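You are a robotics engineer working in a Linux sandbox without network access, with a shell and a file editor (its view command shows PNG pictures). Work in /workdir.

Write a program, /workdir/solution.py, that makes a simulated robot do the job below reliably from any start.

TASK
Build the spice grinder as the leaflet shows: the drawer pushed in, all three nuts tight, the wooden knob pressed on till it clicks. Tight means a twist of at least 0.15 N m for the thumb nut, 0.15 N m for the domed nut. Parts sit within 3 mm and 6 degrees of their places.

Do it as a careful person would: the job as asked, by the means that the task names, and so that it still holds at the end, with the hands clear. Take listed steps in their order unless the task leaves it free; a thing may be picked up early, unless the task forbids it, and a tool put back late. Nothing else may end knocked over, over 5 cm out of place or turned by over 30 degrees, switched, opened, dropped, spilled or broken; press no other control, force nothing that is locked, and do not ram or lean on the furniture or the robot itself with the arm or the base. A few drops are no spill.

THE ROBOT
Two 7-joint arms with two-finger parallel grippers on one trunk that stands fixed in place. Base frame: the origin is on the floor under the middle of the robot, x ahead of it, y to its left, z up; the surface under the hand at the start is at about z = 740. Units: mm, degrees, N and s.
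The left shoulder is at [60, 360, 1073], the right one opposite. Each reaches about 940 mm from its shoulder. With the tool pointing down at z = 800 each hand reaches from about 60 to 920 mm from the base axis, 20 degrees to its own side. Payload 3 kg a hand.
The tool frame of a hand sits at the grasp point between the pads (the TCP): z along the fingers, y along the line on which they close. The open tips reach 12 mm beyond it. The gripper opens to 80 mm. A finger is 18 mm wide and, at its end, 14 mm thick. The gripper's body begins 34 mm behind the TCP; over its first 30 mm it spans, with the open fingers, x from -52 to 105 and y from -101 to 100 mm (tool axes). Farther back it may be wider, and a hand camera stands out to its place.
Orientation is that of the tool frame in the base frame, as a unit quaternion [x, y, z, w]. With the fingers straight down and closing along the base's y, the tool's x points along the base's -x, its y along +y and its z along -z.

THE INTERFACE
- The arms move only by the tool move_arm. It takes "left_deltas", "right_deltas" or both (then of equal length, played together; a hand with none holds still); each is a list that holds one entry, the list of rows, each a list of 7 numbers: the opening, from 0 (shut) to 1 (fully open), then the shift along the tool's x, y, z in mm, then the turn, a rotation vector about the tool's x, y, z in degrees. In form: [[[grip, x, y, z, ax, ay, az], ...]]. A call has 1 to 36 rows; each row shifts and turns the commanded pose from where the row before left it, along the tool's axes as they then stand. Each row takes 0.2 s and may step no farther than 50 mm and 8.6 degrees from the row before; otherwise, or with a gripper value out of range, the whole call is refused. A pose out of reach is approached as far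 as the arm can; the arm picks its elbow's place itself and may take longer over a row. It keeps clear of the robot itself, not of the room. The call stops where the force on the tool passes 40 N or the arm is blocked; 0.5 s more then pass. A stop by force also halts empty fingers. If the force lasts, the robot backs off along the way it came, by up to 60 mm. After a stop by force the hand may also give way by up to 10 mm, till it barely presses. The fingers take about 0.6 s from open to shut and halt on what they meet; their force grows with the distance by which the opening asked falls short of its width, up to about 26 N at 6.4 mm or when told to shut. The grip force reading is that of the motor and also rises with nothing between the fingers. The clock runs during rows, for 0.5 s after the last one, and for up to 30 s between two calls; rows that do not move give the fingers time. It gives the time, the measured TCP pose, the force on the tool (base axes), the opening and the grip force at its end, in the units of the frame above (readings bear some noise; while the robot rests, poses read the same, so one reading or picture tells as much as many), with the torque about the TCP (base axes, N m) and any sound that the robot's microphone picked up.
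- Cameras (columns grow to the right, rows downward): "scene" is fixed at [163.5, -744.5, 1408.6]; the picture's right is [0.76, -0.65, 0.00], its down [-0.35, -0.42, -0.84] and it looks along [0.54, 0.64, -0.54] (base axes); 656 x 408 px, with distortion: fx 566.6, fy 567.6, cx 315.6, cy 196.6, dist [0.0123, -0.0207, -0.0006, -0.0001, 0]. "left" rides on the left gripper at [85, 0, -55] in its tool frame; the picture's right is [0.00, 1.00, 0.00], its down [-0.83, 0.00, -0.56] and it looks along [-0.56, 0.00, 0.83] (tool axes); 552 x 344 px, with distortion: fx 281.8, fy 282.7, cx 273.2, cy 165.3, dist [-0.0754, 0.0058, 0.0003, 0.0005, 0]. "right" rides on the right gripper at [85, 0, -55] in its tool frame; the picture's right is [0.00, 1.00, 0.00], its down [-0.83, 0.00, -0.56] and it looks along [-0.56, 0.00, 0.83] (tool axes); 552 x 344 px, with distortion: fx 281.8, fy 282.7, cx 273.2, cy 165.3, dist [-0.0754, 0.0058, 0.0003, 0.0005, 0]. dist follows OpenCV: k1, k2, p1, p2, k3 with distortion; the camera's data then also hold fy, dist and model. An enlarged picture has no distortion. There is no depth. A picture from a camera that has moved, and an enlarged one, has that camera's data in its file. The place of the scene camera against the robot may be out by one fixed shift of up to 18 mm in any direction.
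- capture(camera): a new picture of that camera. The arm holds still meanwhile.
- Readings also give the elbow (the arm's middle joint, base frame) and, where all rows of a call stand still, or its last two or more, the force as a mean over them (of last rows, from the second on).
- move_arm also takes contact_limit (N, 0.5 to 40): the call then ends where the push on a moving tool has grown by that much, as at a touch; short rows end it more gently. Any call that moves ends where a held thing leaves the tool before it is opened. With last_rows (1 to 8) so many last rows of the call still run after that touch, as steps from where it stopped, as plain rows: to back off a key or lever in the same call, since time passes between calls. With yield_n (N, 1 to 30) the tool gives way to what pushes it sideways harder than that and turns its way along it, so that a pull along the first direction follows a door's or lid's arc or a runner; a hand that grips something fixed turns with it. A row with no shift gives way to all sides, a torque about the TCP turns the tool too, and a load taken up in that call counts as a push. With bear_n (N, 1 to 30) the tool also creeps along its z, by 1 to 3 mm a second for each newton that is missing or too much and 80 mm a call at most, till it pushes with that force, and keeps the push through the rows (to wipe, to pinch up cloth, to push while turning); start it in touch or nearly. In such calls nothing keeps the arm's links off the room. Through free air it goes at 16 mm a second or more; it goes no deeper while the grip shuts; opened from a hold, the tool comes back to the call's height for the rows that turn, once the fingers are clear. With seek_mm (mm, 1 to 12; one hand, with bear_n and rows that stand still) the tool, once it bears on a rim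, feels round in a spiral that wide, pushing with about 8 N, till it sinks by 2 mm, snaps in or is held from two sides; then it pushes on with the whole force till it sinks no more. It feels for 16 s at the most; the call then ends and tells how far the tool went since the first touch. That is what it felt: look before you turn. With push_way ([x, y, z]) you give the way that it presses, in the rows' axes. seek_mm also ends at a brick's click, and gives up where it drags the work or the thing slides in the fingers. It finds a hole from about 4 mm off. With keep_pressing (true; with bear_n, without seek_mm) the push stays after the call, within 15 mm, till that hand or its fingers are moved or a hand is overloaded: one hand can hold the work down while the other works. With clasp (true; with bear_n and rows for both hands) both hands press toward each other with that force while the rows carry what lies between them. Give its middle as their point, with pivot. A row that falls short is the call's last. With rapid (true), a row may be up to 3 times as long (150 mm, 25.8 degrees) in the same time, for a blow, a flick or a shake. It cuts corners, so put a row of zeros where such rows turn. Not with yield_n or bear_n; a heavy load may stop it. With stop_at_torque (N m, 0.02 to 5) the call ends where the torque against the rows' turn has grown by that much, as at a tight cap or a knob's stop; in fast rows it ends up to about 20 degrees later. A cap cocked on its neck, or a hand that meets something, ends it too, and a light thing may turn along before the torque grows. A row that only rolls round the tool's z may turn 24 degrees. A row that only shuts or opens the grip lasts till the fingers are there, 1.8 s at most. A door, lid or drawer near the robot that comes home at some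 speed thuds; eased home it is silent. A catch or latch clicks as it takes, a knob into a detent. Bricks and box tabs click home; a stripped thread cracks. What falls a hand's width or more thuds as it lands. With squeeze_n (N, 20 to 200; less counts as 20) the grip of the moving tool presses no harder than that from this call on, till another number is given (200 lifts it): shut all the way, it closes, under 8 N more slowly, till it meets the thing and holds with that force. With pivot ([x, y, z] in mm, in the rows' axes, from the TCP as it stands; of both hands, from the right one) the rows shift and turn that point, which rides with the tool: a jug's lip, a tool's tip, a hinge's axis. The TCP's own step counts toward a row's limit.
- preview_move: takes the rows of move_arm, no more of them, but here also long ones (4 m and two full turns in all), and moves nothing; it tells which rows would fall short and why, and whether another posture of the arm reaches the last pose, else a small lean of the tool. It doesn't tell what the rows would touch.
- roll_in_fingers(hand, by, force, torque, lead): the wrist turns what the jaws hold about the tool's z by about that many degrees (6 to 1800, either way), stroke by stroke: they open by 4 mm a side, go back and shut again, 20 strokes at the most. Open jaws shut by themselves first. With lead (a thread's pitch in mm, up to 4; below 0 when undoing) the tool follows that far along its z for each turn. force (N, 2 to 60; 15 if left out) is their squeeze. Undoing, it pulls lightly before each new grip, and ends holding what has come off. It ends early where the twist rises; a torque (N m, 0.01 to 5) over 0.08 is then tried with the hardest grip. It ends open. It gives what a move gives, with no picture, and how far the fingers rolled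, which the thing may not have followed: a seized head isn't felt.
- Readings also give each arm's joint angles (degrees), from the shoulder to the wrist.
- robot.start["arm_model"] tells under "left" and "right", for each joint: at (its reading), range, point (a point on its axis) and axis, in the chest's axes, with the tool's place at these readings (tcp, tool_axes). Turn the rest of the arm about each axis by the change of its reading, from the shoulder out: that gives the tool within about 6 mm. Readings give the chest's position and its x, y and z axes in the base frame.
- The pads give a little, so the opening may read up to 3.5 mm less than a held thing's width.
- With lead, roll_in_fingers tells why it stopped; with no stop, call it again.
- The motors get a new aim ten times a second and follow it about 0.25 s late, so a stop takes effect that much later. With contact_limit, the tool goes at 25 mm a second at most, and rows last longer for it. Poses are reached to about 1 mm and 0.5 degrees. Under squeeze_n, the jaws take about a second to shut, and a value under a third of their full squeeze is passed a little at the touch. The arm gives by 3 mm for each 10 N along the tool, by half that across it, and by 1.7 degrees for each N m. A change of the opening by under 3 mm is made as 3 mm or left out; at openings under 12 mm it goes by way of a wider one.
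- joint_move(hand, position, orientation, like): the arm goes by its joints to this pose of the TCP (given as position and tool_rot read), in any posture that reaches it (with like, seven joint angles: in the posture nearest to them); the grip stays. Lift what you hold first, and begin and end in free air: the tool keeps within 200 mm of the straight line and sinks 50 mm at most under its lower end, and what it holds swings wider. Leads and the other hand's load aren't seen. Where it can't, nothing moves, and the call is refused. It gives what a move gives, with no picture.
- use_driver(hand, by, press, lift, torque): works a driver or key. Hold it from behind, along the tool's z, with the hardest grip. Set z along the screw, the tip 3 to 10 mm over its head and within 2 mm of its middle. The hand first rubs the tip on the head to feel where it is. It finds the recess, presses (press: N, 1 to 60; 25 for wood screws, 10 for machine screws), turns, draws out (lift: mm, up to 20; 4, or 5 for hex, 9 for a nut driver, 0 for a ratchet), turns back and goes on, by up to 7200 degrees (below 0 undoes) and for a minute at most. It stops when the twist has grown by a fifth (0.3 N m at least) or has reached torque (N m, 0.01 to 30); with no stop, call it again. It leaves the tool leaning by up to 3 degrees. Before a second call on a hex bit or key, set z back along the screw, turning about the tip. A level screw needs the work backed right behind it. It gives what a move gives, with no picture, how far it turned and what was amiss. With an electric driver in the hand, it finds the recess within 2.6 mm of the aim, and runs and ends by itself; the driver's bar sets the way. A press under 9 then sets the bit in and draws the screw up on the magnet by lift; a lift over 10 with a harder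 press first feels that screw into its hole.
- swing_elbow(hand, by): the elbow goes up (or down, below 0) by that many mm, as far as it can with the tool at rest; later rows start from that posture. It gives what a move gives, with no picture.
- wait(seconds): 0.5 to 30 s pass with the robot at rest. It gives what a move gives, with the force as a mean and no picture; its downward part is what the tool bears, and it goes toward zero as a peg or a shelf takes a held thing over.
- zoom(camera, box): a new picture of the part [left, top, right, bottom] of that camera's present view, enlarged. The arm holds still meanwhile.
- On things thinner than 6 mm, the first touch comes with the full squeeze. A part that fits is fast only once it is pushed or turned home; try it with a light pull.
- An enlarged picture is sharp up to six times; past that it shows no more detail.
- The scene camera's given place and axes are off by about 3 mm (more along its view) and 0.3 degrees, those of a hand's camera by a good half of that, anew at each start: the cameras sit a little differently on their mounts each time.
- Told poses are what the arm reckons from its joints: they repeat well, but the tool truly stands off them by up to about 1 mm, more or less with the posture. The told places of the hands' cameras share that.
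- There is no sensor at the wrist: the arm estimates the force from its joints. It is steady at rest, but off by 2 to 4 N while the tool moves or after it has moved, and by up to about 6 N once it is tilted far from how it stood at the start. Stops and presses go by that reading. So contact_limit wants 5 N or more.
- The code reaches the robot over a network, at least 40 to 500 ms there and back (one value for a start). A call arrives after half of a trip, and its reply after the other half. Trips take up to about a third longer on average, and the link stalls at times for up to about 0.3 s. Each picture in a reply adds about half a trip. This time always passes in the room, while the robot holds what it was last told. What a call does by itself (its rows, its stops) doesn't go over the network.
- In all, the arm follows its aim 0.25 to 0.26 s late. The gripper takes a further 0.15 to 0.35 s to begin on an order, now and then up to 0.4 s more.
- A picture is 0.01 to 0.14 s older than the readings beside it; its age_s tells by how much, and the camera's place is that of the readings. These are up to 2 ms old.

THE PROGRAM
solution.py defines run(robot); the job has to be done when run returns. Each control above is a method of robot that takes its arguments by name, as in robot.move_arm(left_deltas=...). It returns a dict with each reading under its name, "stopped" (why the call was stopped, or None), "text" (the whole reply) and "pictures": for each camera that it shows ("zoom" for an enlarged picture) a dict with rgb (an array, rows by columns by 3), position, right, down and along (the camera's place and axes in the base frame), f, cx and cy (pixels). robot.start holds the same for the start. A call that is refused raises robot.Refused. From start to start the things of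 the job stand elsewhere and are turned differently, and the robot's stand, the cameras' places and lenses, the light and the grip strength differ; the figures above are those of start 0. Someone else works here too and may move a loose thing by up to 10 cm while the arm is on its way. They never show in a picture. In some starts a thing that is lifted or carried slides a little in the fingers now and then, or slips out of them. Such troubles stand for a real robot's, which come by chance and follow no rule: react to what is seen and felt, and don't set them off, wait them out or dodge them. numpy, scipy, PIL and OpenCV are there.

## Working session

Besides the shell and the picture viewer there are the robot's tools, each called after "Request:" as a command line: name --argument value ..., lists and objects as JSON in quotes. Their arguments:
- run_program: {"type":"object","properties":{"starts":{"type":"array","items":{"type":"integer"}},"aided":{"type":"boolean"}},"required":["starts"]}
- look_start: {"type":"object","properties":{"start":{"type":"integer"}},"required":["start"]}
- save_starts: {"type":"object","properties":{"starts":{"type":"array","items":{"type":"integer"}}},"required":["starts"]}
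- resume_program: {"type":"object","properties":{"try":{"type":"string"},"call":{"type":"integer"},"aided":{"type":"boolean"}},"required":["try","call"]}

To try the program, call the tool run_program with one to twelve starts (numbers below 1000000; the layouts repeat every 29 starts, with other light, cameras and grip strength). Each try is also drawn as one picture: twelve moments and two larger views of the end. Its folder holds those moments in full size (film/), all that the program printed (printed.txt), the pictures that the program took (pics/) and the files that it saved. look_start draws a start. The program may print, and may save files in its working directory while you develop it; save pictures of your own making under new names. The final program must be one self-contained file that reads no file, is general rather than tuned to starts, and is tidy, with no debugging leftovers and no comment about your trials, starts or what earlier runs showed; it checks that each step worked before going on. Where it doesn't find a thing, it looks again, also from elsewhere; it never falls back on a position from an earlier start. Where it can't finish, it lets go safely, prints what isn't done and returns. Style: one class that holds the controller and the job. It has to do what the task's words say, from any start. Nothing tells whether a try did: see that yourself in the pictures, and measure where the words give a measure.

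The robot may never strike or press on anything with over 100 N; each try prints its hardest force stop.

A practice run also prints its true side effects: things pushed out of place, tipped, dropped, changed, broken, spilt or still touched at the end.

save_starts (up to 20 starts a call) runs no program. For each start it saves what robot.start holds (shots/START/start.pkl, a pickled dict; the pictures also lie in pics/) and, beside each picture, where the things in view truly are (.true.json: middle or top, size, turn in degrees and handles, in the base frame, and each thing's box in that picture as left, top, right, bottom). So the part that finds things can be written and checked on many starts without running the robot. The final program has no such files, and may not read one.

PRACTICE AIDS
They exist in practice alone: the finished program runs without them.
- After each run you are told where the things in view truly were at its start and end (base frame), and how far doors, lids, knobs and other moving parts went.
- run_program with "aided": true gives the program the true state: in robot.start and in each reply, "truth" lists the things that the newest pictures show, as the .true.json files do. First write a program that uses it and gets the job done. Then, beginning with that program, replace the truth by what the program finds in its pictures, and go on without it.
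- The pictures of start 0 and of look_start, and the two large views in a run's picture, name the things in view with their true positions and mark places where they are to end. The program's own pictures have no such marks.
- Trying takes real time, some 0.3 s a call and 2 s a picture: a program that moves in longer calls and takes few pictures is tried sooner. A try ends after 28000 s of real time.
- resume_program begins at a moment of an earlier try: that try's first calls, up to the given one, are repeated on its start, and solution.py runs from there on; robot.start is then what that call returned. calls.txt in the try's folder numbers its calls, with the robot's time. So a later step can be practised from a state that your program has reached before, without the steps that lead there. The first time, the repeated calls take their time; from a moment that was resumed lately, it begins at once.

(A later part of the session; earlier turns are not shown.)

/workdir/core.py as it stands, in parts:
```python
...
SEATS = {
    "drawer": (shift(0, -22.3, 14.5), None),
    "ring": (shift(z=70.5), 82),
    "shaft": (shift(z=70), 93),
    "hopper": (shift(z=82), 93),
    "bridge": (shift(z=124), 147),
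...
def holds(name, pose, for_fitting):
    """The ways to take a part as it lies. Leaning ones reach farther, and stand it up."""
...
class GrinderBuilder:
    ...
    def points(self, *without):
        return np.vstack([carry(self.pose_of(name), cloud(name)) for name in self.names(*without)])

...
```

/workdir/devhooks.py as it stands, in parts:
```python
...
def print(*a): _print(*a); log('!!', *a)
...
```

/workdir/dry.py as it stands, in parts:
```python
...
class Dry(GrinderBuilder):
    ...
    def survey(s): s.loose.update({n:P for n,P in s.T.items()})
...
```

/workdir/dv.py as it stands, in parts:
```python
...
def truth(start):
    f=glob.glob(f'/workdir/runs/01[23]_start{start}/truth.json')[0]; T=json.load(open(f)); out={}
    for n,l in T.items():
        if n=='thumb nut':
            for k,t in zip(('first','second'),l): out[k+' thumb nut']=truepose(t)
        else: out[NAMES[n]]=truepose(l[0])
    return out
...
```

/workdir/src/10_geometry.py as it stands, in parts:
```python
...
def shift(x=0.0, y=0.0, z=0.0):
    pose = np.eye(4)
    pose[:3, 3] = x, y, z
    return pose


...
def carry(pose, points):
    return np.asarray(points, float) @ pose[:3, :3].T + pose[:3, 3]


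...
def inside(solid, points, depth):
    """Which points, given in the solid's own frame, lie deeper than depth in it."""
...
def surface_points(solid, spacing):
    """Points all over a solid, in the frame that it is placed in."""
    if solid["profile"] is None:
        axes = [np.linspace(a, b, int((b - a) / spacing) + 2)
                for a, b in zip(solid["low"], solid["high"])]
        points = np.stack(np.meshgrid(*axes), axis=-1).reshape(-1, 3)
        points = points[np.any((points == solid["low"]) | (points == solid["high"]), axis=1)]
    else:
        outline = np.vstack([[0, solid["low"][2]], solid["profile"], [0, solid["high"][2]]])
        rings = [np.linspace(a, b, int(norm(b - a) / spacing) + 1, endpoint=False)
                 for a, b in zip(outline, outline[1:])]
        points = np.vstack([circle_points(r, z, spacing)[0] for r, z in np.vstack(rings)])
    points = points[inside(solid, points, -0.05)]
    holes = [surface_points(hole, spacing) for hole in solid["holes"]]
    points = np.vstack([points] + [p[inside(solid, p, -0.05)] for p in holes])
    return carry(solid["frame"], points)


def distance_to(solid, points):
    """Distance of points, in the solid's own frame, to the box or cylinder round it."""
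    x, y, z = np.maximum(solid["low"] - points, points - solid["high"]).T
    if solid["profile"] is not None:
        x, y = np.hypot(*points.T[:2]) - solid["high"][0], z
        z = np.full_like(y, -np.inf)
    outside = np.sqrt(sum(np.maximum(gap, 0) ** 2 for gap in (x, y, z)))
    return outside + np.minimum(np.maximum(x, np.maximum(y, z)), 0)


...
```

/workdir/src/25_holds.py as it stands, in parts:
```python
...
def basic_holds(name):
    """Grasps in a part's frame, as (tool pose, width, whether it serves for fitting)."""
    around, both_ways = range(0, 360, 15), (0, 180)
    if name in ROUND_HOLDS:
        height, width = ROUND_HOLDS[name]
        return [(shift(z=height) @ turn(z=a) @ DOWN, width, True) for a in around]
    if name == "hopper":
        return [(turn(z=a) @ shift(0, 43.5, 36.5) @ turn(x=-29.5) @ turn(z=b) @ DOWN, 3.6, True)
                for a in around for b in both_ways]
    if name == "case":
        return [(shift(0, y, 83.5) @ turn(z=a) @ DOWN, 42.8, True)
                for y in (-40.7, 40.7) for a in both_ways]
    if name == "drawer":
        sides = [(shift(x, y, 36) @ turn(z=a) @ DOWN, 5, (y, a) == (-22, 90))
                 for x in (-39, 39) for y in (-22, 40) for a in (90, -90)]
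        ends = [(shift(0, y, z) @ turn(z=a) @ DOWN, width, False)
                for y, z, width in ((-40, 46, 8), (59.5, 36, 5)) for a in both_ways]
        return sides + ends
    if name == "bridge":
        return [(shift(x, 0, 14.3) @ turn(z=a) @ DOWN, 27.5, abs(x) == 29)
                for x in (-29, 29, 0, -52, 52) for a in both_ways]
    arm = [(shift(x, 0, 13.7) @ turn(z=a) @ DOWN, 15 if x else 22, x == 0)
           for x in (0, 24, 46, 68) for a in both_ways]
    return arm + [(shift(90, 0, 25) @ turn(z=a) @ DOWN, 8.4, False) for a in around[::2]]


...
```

```bash
cd /workdir; sed -n 1,270p src/70_job.py
```

```text
    def check_neighbours(self, name, view):
        """Stop if something that should show near a part is gone from its place."""
        for other in self.loose:
            if norm(self.loose[other][:2, 3] - self.loose[name][:2, 3]) < 170:
                solids = placed(SOLIDS[other], self.loose[other])
                colour = main_colour(solids)
                points = np.vstack([surface_points(s, 2) for s in solids if s["colour"] == colour])
                votes = colour_votes([view], colour, points, self.solids())
                if len(votes) > 0.15 * len(points) and votes.mean() < 0.15:
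                    raise RuntimeError(f"the {other} has been moved")

    # ------------------------------------------------------------ taking and putting down

    def pick(self, name, hand, way):
        self.stand_by(*set(HANDS) - {hand})
        self.opening[hand] = way["opening"]
        before = self.loose[name] @ way["taken"] @ shift(z=-45)
        self.travel(hand, raised(before, HIGH - before[2, 3]))
        self.check_neighbours(name, self.look(hand))
        if not self.move(hand, before):
            raise RuntimeError(f"the hand met something over the {name}")
        self.relocate(name, self.look(hand, carry(self.loose[name], cloud(name))))
        grasp = self.loose[name] @ way["taken"]
        self.close_in(hand, grasp)
        self.set_opening(hand, 0)
        if abs(self.gap(hand) - way["width"]) > min(4.0, way["width"] / 2):
            self.set_opening(hand, way["opening"])
            self.withdraw(hand, 45)
            raise RuntimeError(f"the fingers missed the {name}")
        self.load = dict(hand=hand, name=name, grasp=way["grasp"], width=way["width"])
        self.move(hand, raised(self.tool(hand), 22), step=6)
        self.check_grip()

    def let_go(self):
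        """Open the fingers and draw them back; returns where the part was left."""
        hand, name = self.load["hand"], self.load["name"]
        pose = self.pose_of(name)
        self.set_opening(hand, self.gap(hand) + 9)
        self.load, self.loose[name] = None, pose
        self.withdraw(hand, 45)
        return pose

    def put_down(self, goal):
        hand, name = self.load["hand"], self.load["name"]
        self.travel(hand, raised(goal, 18) @ self.load["grasp"], floor=0)
        self.check_load([self.look(hand, carry(self.pose_of(name), cloud(name)))])
        self.settle(hand, raised(goal, 12) @ self.load["grasp"])
        self.move(hand, raised(goal, -2) @ self.load["grasp"], step=3,
                  contact_limit=14 if name == "case" else 6)
        left = self.let_go()
        self.loose[name] = on_table(*left[:2, 3], yaw_of(left))

    # ------------------------------------------------------------ thinking ahead

    def free_places(self, name, case):
        """Spots where a part is handy and in no one's way, each as poses with their costs."""
        own, points = cloud(name), self.points(name)
        middle = (own[:, :2].min(axis=0) + own[:, :2].max(axis=0)) / 2
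        radius = norm(own[:, :2] - middle, axis=1).max()
        low, tall = (cKDTree(points[points[:, 2] > TABLE_Z + z, :2]) for z in (-5, 35))
        rooms = [CASE_ROOM, *(() if "drawer" in self.fitted else DRAWER_ROOM)]
        spots = []
        for x, y in itertools.product(range(440, 741, 20), range(-440, 441, 20)):
            local = carry(inv(case), (x, y, TABLE_Z + np.ptp(own[:, 2])))
            free = min(low.query((x, y))[0] - 25, tall.query((x, y))[0] - 45,
                       *(distance_to(room, local) for room in rooms)) - radius
            if free > 0:
                way = norm(self.pose_of(name)[:2, 3] - (x, y))
                spots.append((way / 80 + abs(y) / 200 + max(0, 35 - free) / 6, x, y))
        yaws = range(0, 360, 30) if is_round(name) else range(-135, -44, 30) if name == "drawer" \
            else (-45, 0, 45, 135, 180, 225)
        chosen = []
        for cost, x, y in sorted(spots):
            if all(np.hypot(x - u, y - v) > 60 for _, u, v in chosen):
                chosen.append((cost, x, y))
        return [[(on_table(x, y, yaw) @ shift(*-middle), cost) for yaw in yaws] for cost, x, y in chosen]

    def covered(self, name):
        """Whether something lies on a part."""
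        return clearance(SOLIDS[name], [raised(self.loose[name], 7)], self.points(name)) < -0.5

    def neighbour(self, name):
        """The nearest small part beside a given one."""
        own = cKDTree(carry(self.loose[name], cloud(name)))
        gaps = {other: own.query(carry(pose, cloud(other)))[0].min()
                for other, pose in self.loose.items() if other in SEATS and other != name}
        if min(gaps.values(), default=np.inf) > 90:
            raise RuntimeError(f"the {name} is out of reach")
        return min(gaps, key=gaps.get)

    @contextlib.contextmanager
    def imagined(self):
        """Moves that are thought out in here leave the known places as they were."""
        saved = dict(self.loose), dict(self.fitted)
        try:
            yield
        finally:
            self.loose, self.fitted = saved

    def seats(self, name):
        """The poses in the case's frame in which a part may be fitted."""
        if name == "crank":
            return self.crank_seats()
        seat = levelled(self.fitted["crank"]) @ shift(90, 0, 8) if name == "knob" else SEATS[name][0]
        if name == "drawer":
            return [seat @ shift(y=-48)]
        return [seat @ turn(z=yaw) for yaw in range(0, 360, 15 if is_round(name) else 180)]

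    def plan_fitting(self, name):
        return self.plan(name, [(self.loose["case"] @ seat, 0) for seat in self.seats(name)], True)

    def places_aside(self, name, case):
        return [place for spot in self.free_places(name, case)[:8] for place in spot]

    def places_to_fit_from(self, name, case):
        places = []
        for spot in self.free_places(name, case):
            for group in [spot] if is_round(name) else [[place] for place in spot]:
                with self.imagined():
                    self.loose[name] = group[0][0]
                    places += group if self.plan_fitting(name) else []
            if len(places) >= 5 * len(spot):
                break
        return places

    def think_move(self, name, places, case, may_clear=True):
        """Moves that bring a part to one of places(name, case), after what hems it in."""
        moves = []
        for _ in range(3 if may_clear else 1):
            choice = self.plan(name, places(name, case), False)
            if choice:
                self.loose[name] = choice[2]
                return moves + [(name, *choice)]
            if may_clear:
                moves += self.think_move(self.neighbour(name), self.places_aside, case, False)
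        raise RuntimeError(f"the {name} cannot be taken")

    def think_fitting(self, name):
        """The moves that make a part ready to be fitted, and the plan for fitting it."""
        moves, case = [], self.loose["case"]
        if not self.plan_fitting(name):
            moves = self.think_move(name, self.places_to_fit_from, case)
        return moves, self.plan_fitting(name)

    def carry_out(self, moves):
        for name, hand, way, goal in moves:
            self.pick(name, hand, way)
            self.put_down(goal)

    def take(self, name):
        """Pick a part up in a hold that can fit it; returns the seat that it is to go to."""
        for _ in range(3):
            with self.imagined():
                moves, (hand, way, goal) = self.think_fitting(name)
            if not moves:
                self.pick(name, hand, way)
                return inv(self.loose["case"]) @ goal
            self.carry_out(moves)
        raise RuntimeError(f"no hold was found for the {name}")

    def in_the_way(self, case):
        """The things that would hinder the work with the case at this pose."""
        names = []
        for name in self.loose:
            if name != "case" and norm(self.loose[name][:2, 3] - case[:2, 3]) < 520:
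                points = carry(inv(case) @ self.loose[name], cloud(name)[::5])
                lane = () if name == "drawer" else DRAWER_ROOM
                if any(distance_to(room, points).min() < 0 for room in (CASE_ROOM, *lane)):
                    names.append(name)
        return names

    def stations(self):
        """Poses for the case, handiest first, each with the parts that lie in its way."""
        now = self.loose["case"]
        poses = [on_table(x, y, yaw) for x, y, yaw in itertools.product(
            range(560, 701, 20), range(-80, 101, 20), range(-195, 16, 15))]
        if 555 < now[0, 3] < 705 and abs(now[1, 3]) < 100 and now[1, 0] < 0.4:
            poses.append(now)
        options = []
        for pose in poses:
            names = self.in_the_way(pose)
            if not {"leaflet", "rest"} & set(names):
                cost = (7 * (len(names) + (pose is not now)) + norm(pose[:2, 3] - now[:2, 3]) / 80
                        + norm(pose[:2, 3] - (610, 0)) / 20 + abs(wrap(yaw_of(pose) + 90)) / 100
                        + abs(wrap(yaw_of(pose) - yaw_of(now))) / 60)
                options.append((cost, pose, names))
        tried = []
        for _, pose, names in sorted(options, key=lambda option: option[0]):
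            if all(norm((inv(pose) @ other - np.eye(4)) @ (0, 80, 0, 1)) > 35 for other in tried):
                tried.append(pose)
                yield pose, names

    def rehearse(self):
        """Think the building through; returns the first part that could not be fitted."""
        for name, (seat, _) in SEATS.items():
            try:
                self.think_fitting(name)
            except RuntimeError:
                return name
            self.fitted[name] = seat
            del self.loose[name]
        return None

    # ------------------------------------------------------------ the steps

    def station_case(self):
        """Have the case where the hands can work on it, and every part where they can get it."""
        for station, first in itertools.islice(self.stations(), 25):
            while len(set(first)) == len(first):
                with self.imagined():
                    try:
                        moves = [move for name in first
                                 for move in self.think_move(name, self.places_aside, station)]
                        if station is not self.loose["case"]:
                            moves += self.think_move("case", lambda *_: [(station, 0)], station)
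                    except RuntimeError:
                        break
                    first.append(self.rehearse())
                if first[-1] is None:
                    return self.carry_out(moves)
        raise RuntimeError("there is no room to work on the case")

    def check_case(self, hand):
        """Measure the case from where a hand is; returns the view."""
        view = self.look(hand)
        case = self.measure("case", [view], (2, 2, 1, 0.25, 0.25, 1), reach=6)
        if case is None:
            raise RuntimeError("the case is not where it was")
        self.loose["case"] = case
        return view

    def aim(self, name, seat):
        """Measure the case and the part in hand; returns the pose the part is to reach."""
        hand = self.load["hand"]
        view, held = self.check_case(hand), carry(self.pose_of(name), cloud(name))
        close = self.look(hand, held) if np.ptp(held, axis=0).max() < 70 else view
        self.check_load([close])
        goal = self.loose["case"] @ seat
        if name in GUIDES:
            guide, point = GUIDES[name]
            pose = self.measure(guide, [view, close], (0.4, 0.4, 1, 0.3, 0.3, 0.5), reach=3)
            goal[:2, 3] = carry(self.pose_of(guide) if pose is None else pose, point)[:2]
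        return goal

    def bear_down(self, hand, poses, force, **options):
        """Move through poses while pressing straight down."""
        down = [float(value) for value in -self.tool(hand)[2, :3]]
        self.follow(hand, poses, bear_n=force, push_way=down, **options)

    def lower(self, name, seat, slack):
        """Lower the part in hand on to its seat, until it is no more than slack above it."""
        hand, entry = self.load["hand"], SEATS[name][1] - seat[2, 3]
        top = self.points(*self.loose.keys() - {"case"}, name)[:, 2].max() - TABLE_Z - seat[2, 3]
        goal = self.loose["case"] @ seat
        self.travel(hand, raised(goal, max(top, entry) + 12) @ self.load["grasp"], floor=0)
        if top > entry + 10:
            goal = self.aim(name, seat)
            self.settle(hand, raised(goal, top + 8) @ self.load["grasp"])

        def left():
            return self.pose_of(name)[2, 3] - goal[2, 3]

        for _ in range(3):
            self.move(hand, raised(goal, entry + 8) @ self.load["grasp"], step=10)
            goal = self.aim(name, seat)
            self.settle(hand, raised(goal, entry + 2.5) @ self.load["grasp"])
            self.move(hand, raised(goal, -2) @ self.load["grasp"], step=3, contact_limit=6)
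            if left() > slack:
                self.bear_down(hand, [self.tool(hand)] * 4, 9, seek_mm=4)
            if left() <= slack:
```

```bash
cd /workdir; sed -n 271,530p src/70_job.py; cat dry.py devhooks.py build.py
```

```text
                return goal
            self.move(hand, raised(self.tool(hand), max(0, entry + 8 - left())), step=5)
        raise RuntimeError(f"the {name} does not go on")

    def sighted(self, hand, name):
        """Measure the case and a part on it; tells whether the part was seen."""
        view = self.look(hand)
        case = self.measure("case", [view], (2, 2, 1, 0.25, 0.25, 1), reach=6)
        if case is not None:
            self.loose["case"] = case
        close = self.look(hand, carry(self.pose_of(name), cloud(name)))
        pose = self.measure(name, [close], (0.6, 0.6, 3, 1, 1, 2), reach=7)
        if pose is not None:
            self.fitted[name] = inv(self.loose["case"]) @ pose
        return pose is not None

    def seated(self, name, seat, tolerance=2.5):
        error = inv(seat) @ self.fitted[name]
        return norm(error[:3, 3]) < tolerance and tilt_of(error) < 5

    def leave(self, name, seat, tolerance=2.5):
        """Let go of the part in hand, and see that it stays in its seat."""
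        hand = self.load["hand"]
        self.let_go()
        self.fitted[name] = seat
        del self.loose[name]
        if not (self.sighted(hand, name) and self.seated(name, seat, tolerance)):
            self.loose[name] = self.loose["case"] @ self.fitted.pop(name)
            raise RuntimeError(f"the {name} is not seated")

    def fit_part(self, name, above=0.0):
        """Put a part on; nuts and the knob come to rest some way above their seats."""
        seat = self.take(name)
        self.lower(name, seat, above + (6.5 if name == "bridge" else 3.5))
        self.leave(name, raised(seat, above), 2.5 + above / 2)

    def fit_drawer(self):
        self.take("drawer")
        hand, seat = self.load["hand"], SEATS["drawer"][0]
        self.travel(hand, self.loose["case"] @ seat @ shift(0, 20, 150) @ self.load["grasp"], floor=0)
        self.check_case(hand)
        self.travel(hand, self.loose["case"] @ seat @ shift(0, -122, 10) @ self.load["grasp"], floor=0)
        for side, rise in ((0, 0), (0, 0), (1, 0), (-1, 0), (0, 1), (0, -1)):
            self.check_load([self.look(hand)])
            goal = self.loose["case"] @ seat @ shift(side, 0, 1.2 + rise)
            self.settle(hand, goal @ shift(y=-112) @ self.load["grasp"])
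            self.move(hand, goal @ shift(y=-46) @ self.load["grasp"], step=4, contact_limit=6)
            if (inv(goal) @ self.pose_of("drawer"))[1, 3] > -60:
                self.let_go()
                self.fitted["drawer"] = inv(self.loose["case"]) @ self.loose.pop("drawer")
                return
            self.move(hand, goal @ shift(y=-114) @ self.load["grasp"], step=5)
        raise RuntimeError("the drawer does not go in")

    def reach_for(self, name, poses, opening, hands=HANDS, twist=0):
        """Bring the handiest hand before one of some poses given in a fitted part's frame."""
        frame, points, options = levelled(self.pose_of(name)), self.points(name), []
        for hand in hands:
            costs = self.strain(hand, [frame @ pose for pose in poses], opening, points, twist)
            way = norm(self.tool(hand)[:3, 3] - frame[:3, 3]) / 100
            options.append((costs.min() + way, hand, np.argmin(costs)))
        cost, hand, best = min(options)
        if cost == np.inf:
            raise RuntimeError(f"the {name} is out of reach")
        self.stand_by(*set(hands) - {hand})
        self.opening[hand] = 80.0 if opening == 0 else opening
        self.travel(hand, frame @ poses[best] @ shift(z=-45), floor=0)
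        self.sighted(hand, name)
        self.opening[hand] = opening
        return hand, levelled(self.pose_of(name)) @ poses[best]

    def close_in(self, hand, pose):
        """Go the last stretch to a pose along the tool, feeling for anything in the way."""
        self.settle(hand, pose @ shift(z=-38))
        if not self.move(hand, pose, step=5, contact_limit=10):
            self.withdraw(hand, 45)
            raise RuntimeError(f"the {hand} hand met something")
        self.settle(hand, pose)

    def push_drawer(self):
        seat, touch = SEATS["drawer"][0], shift(0, -72, 30) @ turn(z=90) @ DOWN
        hand, before = self.reach_for("drawer", [shift(y=-14) @ touch], 0)
        self.move(hand, before, step=10)
        self.move(hand, self.loose["case"] @ seat @ shift(y=3) @ touch, step=3, contact_limit=8)
        self.move(hand, self.tool(hand) @ shift(x=12), step=6)
        self.opening[hand] = 80.0
        self.withdraw(hand, 50)
        if not (self.sighted(hand, "drawer") and self.seated("drawer", seat, 1.8)):
            raise RuntimeError("the drawer is not home")

    def reach_round(self, name, hands=HANDS, twist=0):
        """Put an open hand round a round part that is on the grinder; returns the hand."""
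        height, width = ROUND_HOLDS[name]
        poses = [shift(z=height) @ turn(z=a) @ DOWN for a in range(0, 360, 15)]
        hand, grasp = self.reach_for(name, poses, width + 12, hands, twist)
        self.close_in(hand, grasp)
        return hand

    def screw(self, hand, turns):
        """Turn a nut down by at most so many turns; tells whether it came up tight."""
        left, stops = 360.0 * turns, 0
        while left > 60 and stops < 2:
            reply = self.call("roll_in_fingers", hand=hand, by=min(left, 1800), force=15,
                              torque=TIGHT, lead=1.0)
            self.opening[hand] = self.gap(hand)
            if "twist" in (reply["stopped"] or ""):
                stops = 1 + stops * (reply["fingers rolled"] < 60)
            elif reply["stopped"] or reply["fingers rolled"] < 1:
                raise RuntimeError("the fingers lost the nut")
            left -= reply["fingers rolled"]
        return stops == 2

    def tighten(self, name, hands=HANDS, turns=None):
        """Turn a nut tight, or just run it down by some turns."""
        hand = self.reach_round(name, hands)
        tight = self.screw(hand, turns or 12)
        self.withdraw(hand, 45)
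        self.fitted[name] = shift(z=SEATS[name][0][2, 3] - self.fitted[name][2, 3]) @ self.fitted[name]
        seen = self.sighted(hand, name)
        if not turns and not (tight and seen and self.seated(name, SEATS[name][0])):
            raise RuntimeError(f"the {name} is not tight")

    def crank_seats(self):
        """Seats in which one hand can hold the crank still while the other turns its nut."""
        case, points, options = self.loose["case"], self.points("crank"), []
        nut = [case @ shift(z=180) @ turn(z=a) @ DOWN for a in range(0, 360, 60)]
        for holder, turner, side in (("left", "right", 1), ("right", "left", -1)):
            yaws = np.arange(100, 171, 10)
            seats = [SEATS["crank"][0] @ turn(z=side * yaw - yaw_of(case)) for yaw in yaws]
            costs = self.strain(holder, [case @ seat @ CRANK_HOLD for seat in seats], 30, points)
            costs += self.strain(turner, nut, 36, points).min() + np.abs(yaws - 130) / 10
            options += [(cost, seat) for cost, seat in zip(costs, seats) if cost < np.inf]
        return [seat for _, seat in sorted(options, key=lambda option: option[0])[:4]]

    def fit_crank(self):
        """Put the crank on the shaft, and twist it until it sinks over the square."""
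        seat = self.take("crank")
        hand = self.load["hand"]
        goal = self.lower("crank", seat, 11.5)
        for angles in (range(0, 50, 2), range(48, -50, -2), range(-48, 1, 2)):
            start = self.tool(hand) @ turn(z=-angles[0])
            self.bear_down(hand, [start @ turn(z=angle) for angle in angles], 5)
        if self.pose_of("crank")[2, 3] > goal[2, 3] + 3.5:
            raise RuntimeError("the crank does not sink over the square")
        self.leave("crank", seat)

    def tighten_domed_nut(self):
        holder = HANDS[int(self.pose_of("crank")[1, 0] < 0)]
        turner, = set(HANDS) - {holder}
        self.stand_by(turner)
        self.close_in(*self.reach_for("crank", [CRANK_HOLD], 34, [holder]))
        self.set_opening(holder, 0)
        if abs(self.gap(holder) - 15) > 4:
            raise RuntimeError("the fingers missed the crank")
        self.tighten("domed nut", [turner])
        self.set_opening(holder, 34)
        self.withdraw(holder, 60)
        self.stand_by(holder)

    def swing_crank(self):
        """Turn the shaft by its nut until the crank points as the leaflet shows."""
        for _ in range(6):
            angle = np.clip(-wrap(yaw_of(self.fitted["crank"])), -70, 70)
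            if abs(angle) < 1.5:
                return
            hand = self.reach_round("domed nut", twist=abs(angle))
            opening = self.opening[hand]
            self.set_opening(hand, 0)
            self.move(hand, self.tool(hand) @ turn(z=-angle))
            self.set_opening(hand, opening)
            self.withdraw(hand, 45)
            self.fitted["crank"] = self.fitted["crank"] @ turn(z=angle)
            self.sighted(hand, "crank")
        raise RuntimeError("the crank does not point the right way")

    def press_knob(self):
        poses = [shift(z=52) @ turn(z=a) @ DOWN for a in range(0, 360, 15)]
        hand, over = self.reach_for("knob", poses, 0)
        self.move(hand, over @ shift(z=-3), step=10)
        self.settle(hand, over)
        self.move(hand, over @ shift(z=15), step=2, contact_limit=6)
        for force in (12, 20, 30):
            self.bear_down(hand, [self.tool(hand)] * 8, force)
            if "click" in self.reading["text"]:
                break
        self.withdraw(hand, 20)
        self.opening[hand] = 80.0
        self.withdraw(hand, 25)
        self.sighted(hand, "knob")

    def steps(self):
        step = functools.partial
        first, second = "first thumb nut", "second thumb nut"
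        return [
            ("find", self.survey),
            ("case", self.station_case),
            ("drawer", self.fit_drawer),
            ("push", self.push_drawer),
            *[(name, step(self.fit_part, name)) for name in ("ring", "shaft", "hopper", "bridge")],
            (first, step(self.fit_part, first, 6)),
            ("run down", step(self.tighten, first, turns=5.4)),
            (second, step(self.fit_part, second, 6)),
            ("tighten second", step(self.tighten, second)),
            ("tighten first", step(self.tighten, first)),
            *[(name, step(self.fit_part, name)) for name in ("bushing", "collar")],
            ("crank", self.fit_crank),
            ("domed nut", step(self.fit_part, "domed nut", 6)),
            ("tighten domed", self.tighten_domed_nut),
            ("swing", self.swing_crank),
            ("knob", step(self.fit_part, "knob", 4)),
            ("press", self.press_knob),
        ]

    def clear_hands(self):
        """After trouble: draw both hands back, with a part that is held but not with the case."""
        if self.load and self.load["name"] == "case":
            self.put_down(on_table(*self.pose_of("case")[:2, 3], yaw_of(self.pose_of("case"))))
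        for hand in sorted(HANDS, key=lambda h: -self.tool(h)[2, 3]):
            if self.carried(hand):
                self.move(hand, raised(self.tool(hand), 10), step=5)
            elif self.tool(hand)[2, 3] < HIGH - 20:
                self.set_opening(hand, min(80, self.gap(hand) + 9))
                self.withdraw(hand, 45)

    def recover(self):
        """Look the table over again, and put down what is still in hand."""
        self.clear_hands()
        self.survey()
        if self.load:
            hand, name, grasp = (self.load[key] for key in ("hand", "name", "grasp"))
            places = self.places_aside(name, self.loose["case"])
            costs = self.strain(hand, [place @ grasp for place, _ in places], self.gap(hand) + 9,
                                self.points(name)) + [cost for _, cost in places]
            self.stand_by(*set(HANDS) - {hand})
            self.put_down(places[np.argmin(costs)][0])

    def attempt(self, label, step):
        for tries in range(5):
            try:
                if tries:
                    self.recover()
                step()
                return True
            except (RuntimeError, self.robot.Refused) as trouble:
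                print(f"{label}: {trouble}")
        return False

    def build(self):
        steps = self.steps()
        while steps and self.attempt(*steps[0]):
            del steps[0]
        self.clear_hands()
        self.stand_by(*HANDS)
        print("Not done: " + ", ".join(label for label, _ in steps) if steps else "The grinder is built.")


def run(robot):
    GrinderBuilder(robot).build()
# dry run of the planning on true layouts, with a perfect kinematic robot
from dv import *
import traceback
class R:
    class Refused(Exception): pass
class Dry(GrinderBuilder):
    def __init__(s,start,T):
        r=R(); r.start=pickle.load(open(f'/workdir/shots/{start%20}/start.pkl','rb')); super().__init__(r); s.T=T; s.notes=[]; s.want=None; s.calls=0
        s.reading['text']='click'
    def call(s,control,**kw):
        s.calls+=1
        if control=='move_arm':
            for h in HANDS:
                if h+'_deltas' in kw:
                    P=s.tool(h)
                    assert 1<=len(kw[h+'_deltas'][0])<=36
                    for g,*d in kw[h+'_deltas'][0]:
                        assert norm(d[:3])<=50 and (norm(d[3:])<=8.6 or norm(d[3:5])<1e-6 and abs(d[5])<24) and 0<=g<=1,(g,d)
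                        P=P@shift(*d[:3])@turn(*d[3:])
                    s.reading[h+'_position']=P[:3,3]; s.reading[h+'_tool_rot']=Rotation.from_matrix(P[:3,:3]).as_quat()
                    s.reading[h+'_finger_gap']=g*80 or (s.want if s.want and h==s.hand else 15)
            return dict(stopped=None,text='click')
        return {'stopped':None if kw['by']==1800 and 0 else 'twist','fingers rolled':10}
    def look(s,*a): return None
    def measure(s,name,*a,**k):
        if name in s.fitted and name=='drawer': return s.loose['case']@SEATS[name][0]
        return s.pose_of(name)
    def check_neighbours(s,*a): pass
    def survey(s): s.loose.update({n:P for n,P in s.T.items()})
    def pick(s,name,hand,way):
        s.want,s.hand=way['width'],hand; h,lean=heading_and_lean(s.loose[name]@way['taken'])
        s.notes.append(f"{name.replace('thumb ','')}:{hand[0]}"+(f"{lean[:2].round().astype(int).tolist()}" if norm(lean)>2 and name!='hopper' else '')); super().pick(name,hand,way)
    def put_down(s,goal): s.notes[-1]+=f">{goal[:2,3].round().astype(int).tolist()}"+(f"@{yaw_of(goal):.0f}" if not is_round(s.load['name']) else ''); super().put_down(goal)
    def tighten_domed_nut(s): s.want=None; super().tighten_domed_nut()
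def dry(st,T):
    b=Dry(st,T); t=time.time(); res='OK'
    for label,step in b.steps():
        try: step()
        except RuntimeError as e: res=f'FAIL {label}: {e}'; break
    print(st,res,f'{time.time()-t:.0f}s',b.calls,' '.join(n for n in b.notes if '>' in n or VERB),flush=True); return b
VERB=False
if __name__=='__main__':
    for st in map(int,sys.argv[1:]): dry(st,truth(st))
import pickle, time, os, traceback, glob
np.set_printoptions(precision=2, suppress=True, linewidth=200)
LOG = open('log.txt', 'w', buffering=1)
VIEWS = []
def log(*a): LOG.write(" ".join(map(str, a)) + "\n")
_print = print
def print(*a): _print(*a); log('!!', *a)
def show(P): return 'None' if P is None else f"{P[:3,3].round(2)} y{yaw_of(P):.2f} t{tilt_of(P):.2f}"
_fit = fit_pose; LAST = {}
def fit_pose(*a, **k):
    P, q = _fit(*a, **k); LAST.update(q=q, P=P); return P, q
_share = colour_share
def colour_share(*a):
    c = _share(*a); LAST['c'] = c; return c
TRUE = {'spice grinder case':'case','grinder drawer':'drawer','grinding ring':'ring','cone shaft':'shaft','copper hopper':'hopper','iron bridge':'bridge','white bushing':'bushing','notched collar':'collar','red crank':'crank','domed nut':'domed nut','wooden knob':'knob','thumb nut':'thumb nut'}
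class Dev(GrinderBuilder):
    n = 0; truth = {}; nv = 0; t0 = time.time()
    def call(self, control, **kw):
        r = super().call(control, **kw); self.n += 1
        seen = {}
        for t in r.get('truth') or []: seen.setdefault(TRUE.get(t['name']), []).append(t)
        self.truth.update(seen)
        extra = ' | '.join(l[:200] for l in r['text'].split('\n') if not l.startswith(('left_','right_','chest','clock','left joints','right joints','stops so','stopped')))
        if control not in ('capture', 'zoom'):
            hs = [kw['hand']] if 'hand' in kw else [h for h in HANDS if h + '_deltas' in kw]; h = hs[0]
            opts = {k: v for k, v in kw.items() if not k.endswith('deltas') and k not in ('hand', 'push_way')}
            if r['stopped'] or extra or opts or VERBOSE:
                log(f"   #{self.n} {r['clock']:.0f}s {h[0]} {opts} p{r[h+'_position']} F{r[h+'_wrist_force']} gap {r[h+'_finger_gap']} {(r['stopped'] or '')[:90]} {extra}")
        return r
    def look(self, hand, around=None):
        v = super().look(hand, around); self.nv += 1; v['n'] = self.n
        pickle.dump(dict({k: x for k, x in v.items() if k != 'rgb'}, png=cv2.imencode('.png', v['rgb'][..., ::-1])[1], poses={n: self.pose_of(n) for n in self.names()}, truth=dict(self.truth), load=self.load, fitted=dict(self.fitted)), open(f'v{self.n:04}.pkl', 'wb'))
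        return v
    def measure(self, name, views, *a, **k):
        P0 = self.pose_of(name); P = super().measure(name, views, *a, **k)
        if views:
            Q = LAST['P']; T = self.truth.get('thumb nut' if 'thumb' in name else name); s = ''
            if T:
                size = max(x['high'][2] for x in SOLIDS[name][:2] if x['frame'][2,2] > .9) if name not in ('case', 'crank') else 147 if name == 'case' else 25
                c = carry(Q, (44 * (name == 'crank'), 0, size / 2)); t = min(T, key=lambda t: norm(c - t['centre']))
                s = f"true-err {c - t['centre']} yaw {t['yaw']} tilt {t['tilt']}"
            d = inv(views[0]['tool'])[:3, :3]
            log(f"  see #{views[-1]['n']} {name}: {'OK' if P is not None else 'FAIL'} q{LAST['q']:.2f} c{LAST['c']:.2f} {show(Q)} moved(tool) {d @ (Q - P0)[:3, 3]} {d @ rotation_of(Q @ inv(P0))} {s}")
        return P
    def settle(self, hand, pose):
        n = self.n; super().settle(hand, pose); e = inv(pose) @ self.tool(hand)
        if self.n - n > 4 or VERBOSE: log(f"  settle {self.n - n} calls err {e[:3,3]} {rotation_of(e)}")
    def pick(self, name, hand, way):
        P = self.loose[name] @ way['taken']; h, lean = heading_and_lean(P)
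        log(f" pick {name} {hand} at {P[:3,3].round(0)} heading {h:.0f} lean {lean.round(0)}"); super().pick(name, hand, way); log(f"  gap {self.gap(hand)}")
    def put_down(self, goal): log(f" put down {show(goal)}"); super().put_down(goal)
    def survey(self):
        v = super().survey(); log(' survey', {n[:6]: (*P[:2, 3].round().tolist(), round(yaw_of(P))) for n, P in self.loose.items()}); return v
    def sighted(self, hand, name):
        ok = super().sighted(hand, name); log(f"  sighted {name} {ok} {show(self.fitted[name])}"); return ok
    def recover(self):
        log(' RECOVER', traceback.format_exc()[-300:] if 0 else ''); super().recover()
    def attempt(self, label, step):
        self.mark(label); return super().attempt(label, step)
    STATE = ('opening', 'camera_fix', 'table_colour', 'loose', 'fitted', 'load', 'arms', 'n', 'lens')
    def mark(self, label):
        log(f"== {label} (call {self.n}, {self.reading['clock']:.0f} s, real {time.time() - self.t0:.0f})")
        pickle.dump({k: getattr(self, k, None) for k in self.STATE}, open(f'state{self.n:04}.pkl', 'wb'))
    def devrun(self, first=None, last=None, retry=True):
        go = first is None
        for label, step in self.steps():
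            go = go or label == first
            if go:
                try:
                    if retry:
                        if not self.attempt(label, step): return
                    else: self.mark(label); step()
                except Exception: log(traceback.format_exc()[-900:]); print('FAILED', label); return
                if label == last: break
        self.mark('end')
VERBOSE = False
def resumed(robot, tr, n):
    b = Dev(robot); b.__dict__.update(pickle.load(open(f'/workdir/runs/{tr}/state{n:04}.pkl', 'rb'))); return b
def run(robot):
    Dev(robot).devrun()
import glob,sys
def text(dev=False):
    s='\n'.join(open(f).read().rstrip('\n')+'\n' for f in sorted(glob.glob('/workdir/src/*.py')))
    return s
if __name__=='__main__':
    s=text()
    open('/workdir/core.py','w').write(s)
    extra=''.join('\n\n'+open(f).read() for f in sys.argv[1:] if f!='core')
    if sys.argv[1:]!=['core']: open('/workdir/solution.py','w').write(s+extra)
```

```bash
cd /workdir; cat dv.py; cat > t10.py <<'E'
from dry import *
st=int(sys.argv[1])
b=Dry(st,truth(st)); b.survey()
for n in b.loose:
    if n in SEATS or n=='case':
        t=time.time(); a=len(holds(n,b.loose[n],False)); t1=time.time(); f=len(holds(n,b.loose[n],True)); print(n,a,f,round(t1-t,2),round(time.time()-t1,2))
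E
python build.py core; OMP_NUM_THREADS=1 python t10.py 1
```

```text
import json,glob,os,sys,time,pickle
sys.path.insert(0,'/workdir')
import build
open('/workdir/core.py','w').write(build.text())
from core import *
from PIL import Image
np.set_printoptions(precision=2,suppress=True,linewidth=160)
def loadview(path,gap=80):
    d=json.load(open(path[:-4]+'.json'))
    cam=np.eye(4); M=np.array([d['right'],d['down'],d['along']]).T; u,_,vt=np.linalg.svd(M); cam[:3,:3]=u@vt; cam[:3,3]=d['position']
    v=dict(rgb=np.array(Image.open(path).convert('RGB')),camera=cam,fx=d['f'],fy=d.get('fy',d['f']),cx=d['cx'],cy=d['cy'],dist=d.get('dist',[0]*5),path=path)
    v['tool']=cam@inv(MOUNT); v['hands']=placed(finger_solids(gap),v['tool'])
    return v
MOUNT=np.eye(4); MOUNT[:3,:3]=np.array([[0,1,0],[-0.827,0,-0.5623],[-0.5623,0,0.827]]).T; MOUNT[:3,3]=85,0,-55
NAMES={'spice grinder case':'case','grinder drawer':'drawer','grinding ring':'ring','cone shaft':'shaft','copper hopper':'hopper','iron bridge':'bridge','white bushing':'bushing','notched collar':'collar','red crank':'crank','domed nut':'domed nut','wooden knob':'knob','grinder parts rest':'rest','leaflet':'leaflet'}
def truepose(t):
    tl=t['tilt']; c=t['centre']
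    if t['name']=='red crank' and tl: R=turn(z=t['yaw'])@turn(y=tl)
    elif t['name']=='wooden knob' and tl>45: R=turn(z=t['yaw']-180)@turn(y=tl)
    else: R=turn(z=t['yaw'])
    P=shift(*c)@R@shift(z=-t['size'][2]/2)
    if tl==0 and t['foot_top_z'][0] in (740,750): P[2,3]=t['foot_top_z'][0]
    return P@shift(-44) if t['name']=='red crank' else P
def truth(start):
    f=glob.glob(f'/workdir/runs/01[23]_start{start}/truth.json')[0]; T=json.load(open(f)); out={}
    for n,l in T.items():
        if n=='thumb nut':
            for k,t in zip(('first','second'),l): out[k+' thumb nut']=truepose(t)
        else: out[NAMES[n]]=truepose(l[0])
    return out
def survey(start):
    d=glob.glob(f'/workdir/runs/01[23]_start{start}')[0]
    return [loadview(f) for f in sorted(glob.glob(d+'/pics/*.png')) if '/000_' not in f]
def draw(view,solids,others=(),scale=2,img=None,col=(255,0,255)):
    if img is None: img=cv2.resize(view['rgb'],None,fx=scale,fy=scale,interpolation=cv2.INTER_CUBIC)
    p,t,w=visible_edges(solids,view,list(others))
    for (u,v),k in zip(project(view,p)[0],w):
        cv2.circle(img,(int(round(((u+.5)*scale-.5)*4)),int(round(((v+.5)*scale-.5)*4))),4,col if k==1 else (0,255,255),-1,shift=2)
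    return img
def sheet(imgs,out='/workdir/m1.png',cols=3):
    h=max(i.shape[0] for i in imgs); w=max(i.shape[1] for i in imgs); rows=(len(imgs)+cols-1)//cols
    M=np.zeros((h*rows,w*cols,3),np.uint8)
    for k,i in enumerate(imgs): M[k//cols*h:k//cols*h+i.shape[0],k%cols*w:k%cols*w+i.shape[1]]=i
    Image.fromarray(M).save(out)
def show(P): return f"{P[:3,3].round(2)} yaw {yaw_of(P):.2f} tilt {tilt_of(P):.2f}"
def calibrated(start):
    V=survey(start)
    for h in (0,1):
        P,q=fit_pose(OPEN_PADS,np.eye(4),[dict(v,camera=MOUNT,hands=[]) for v in V[h::2]],[],(3,3,3,.01,.01,.01),9)
        for v in V[h::2]: v['camera']=v['tool']@inv(P)@MOUNT; v['hand']=HANDS[h]
    return V
def ready(start):
    V=calibrated(start)
    for h in (0,1):
        t=table_colour(V[h::2])
        for v in V[h::2]: v['table']=t
    return V
def offline(run,n,start=1):
    st=pickle.load(open(f'/workdir/shots/{start}/start.pkl','rb'))
    class R: pass
    r=R(); r.start=st
    b=GrinderBuilder(r); b.__dict__.update(pickle.load(open(glob.glob(f'/workdir/runs/{run}*/state{n:04}.pkl')[0],'rb'))); return b
case 0 0 0.25 0.0
drawer 22 0 0.66 0.0
ring 264 24 0.2 0.01
shaft 264 24 0.17 0.02
hopper 0 0 0.75 0.07
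bridge 470 4 0.41 0.0
bushing 264 24 0.15 0.01
collar 264 24 0.16 0.01
crank 1045 2 0.74 0.0
first thumb nut 264 24 0.16 0.01
second thumb nut 264 24 0.16 0.01
domed nut 264 24 0.15 0.01
knob 14 0 0.01 0.0
```

```bash
cd /workdir; python - <<'E'
import re
p='src/10_geometry.py'; s=open(p).read()
old=s[s.index("    points = points[inside(solid, points, -0.05)]\n    holes ="):s.index("def distance_to")]
new='''    points = np.vstack([points] + [surface_points(hole, spacing) for hole in solid["holes"]])
    nudges = np.array(list(itertools.product((-0.4, 0.4), repeat=3)))
    return carry(solid["frame"], points[inside(solid, points + nudges[:, None], 0.0).any(axis=0)])


'''
s=s.replace(old,new); open(p,'w').write(s)
p='src/25_holds.py'; s=open(p).read()
s=s.replace("shift(0, y, 83.5)","shift(0, y, 84.2)")
open(p,'w').write(s)
E
python build.py core; OMP_NUM_THREADS=1 python t10.py 1; OMP_NUM_THREADS=1 timeout 500 python -m cProfile -o p.out dry.py 1; python -c "
import pstats; pstats.Stats('p.out').sort_stats('cumtime').print_stats(25)" | tail -32 | cut -c1-150
```

```text
case 60 4 0.2 0.0
drawer 494 2 0.5 0.0
ring 264 24 0.17 0.01
shaft 264 24 0.16 0.01
hopper 528 48 0.55 0.05
bridge 470 4 0.36 0.0
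bushing 264 24 0.14 0.01
collar 264 24 0.14 0.01
crank 1045 2 0.68 0.0
first thumb nut 264 24 0.15 0.01
second thumb nut 264 24 0.14 0.01
domed nut 264 24 0.14 0.01
knob 14 0 0.01 0.0
1 OK 206s 276 second nut:r>[480, -240] domed nut:l>[440, 100] knob:r[0, -20]>[480, -140] case:r>[620, 0]@-165 bushing:l[0, 30]>[740, 160]

   Ordered by: cumulative time
   List reduced from 2379 to 25 due to restriction <25>

   ncalls  tottime  percall  cumtime  percall filename:lineno(function)
    389/1    0.003    0.000  206.546  206.546 {built-in method builtins.exec}
        1    0.000    0.000  206.546  206.546 dry.py:1(<module>)
        1    0.000    0.000  206.172  206.172 dry.py:35(dry)
      448    0.834    0.002  189.020    0.422 /workdir/core.py:925(plan)
        1    0.001    0.001  184.394  184.394 /workdir/core.py:1314(station_case)
    52/46    0.023    0.000  164.544    3.577 /workdir/core.py:1234(think_move)
     2095    0.456    0.000  146.955    0.070 /workdir/core.py:910(strain)
       73    0.000    0.000  114.246    1.565 /workdir/core.py:1246(think_fitting)
       10    0.000    0.000  104.022   10.402 /workdir/core.py:1301(rehearse)
   140473   41.064    0.000   98.548    0.001 /workdir/core.py:740(clearance)
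     2465    6.634    0.003   57.364    0.023 /workdir/core.py:700(solve_arm)
      392    0.013    0.000   53.524    0.137 /workdir/core.py:1217(plan_fitting)
    73950   12.537    0.000   35.515    0.000 /workdir/core.py:686(arm_motion)
  1174519   16.818    0.000   27.879    0.000 /workdir/core.py:192(distance_to)
      448    0.495    0.001   26.431    0.059 /workdir/core.py:348(holds)
   352334    1.523    0.000   26.370    0.000 /workdir/core.py:724(heading_and_lean)
       17    0.004    0.000   26.200    1.541 /workdir/core.py:1223(places_to_fit_from)
   354053    4.739    0.000   18.261    0.000 /workdir/core.py:42(rotation_of)
       10    0.000    0.000   17.896    1.790 /workdir/core.py:1409(fit_part)
  3295213   14.460    0.000   17.088    0.000 /workdir/core.py:38(carry)
   270575    3.474    0.000   12.520    0.000 /workdir/core.py:202(corners_of)
    46747    1.645    0.000   11.960    0.000 /workdir/core.py:729(between)
       12    0.000    0.000   11.493    0.958 /workdir/core.py:1258(take)
```

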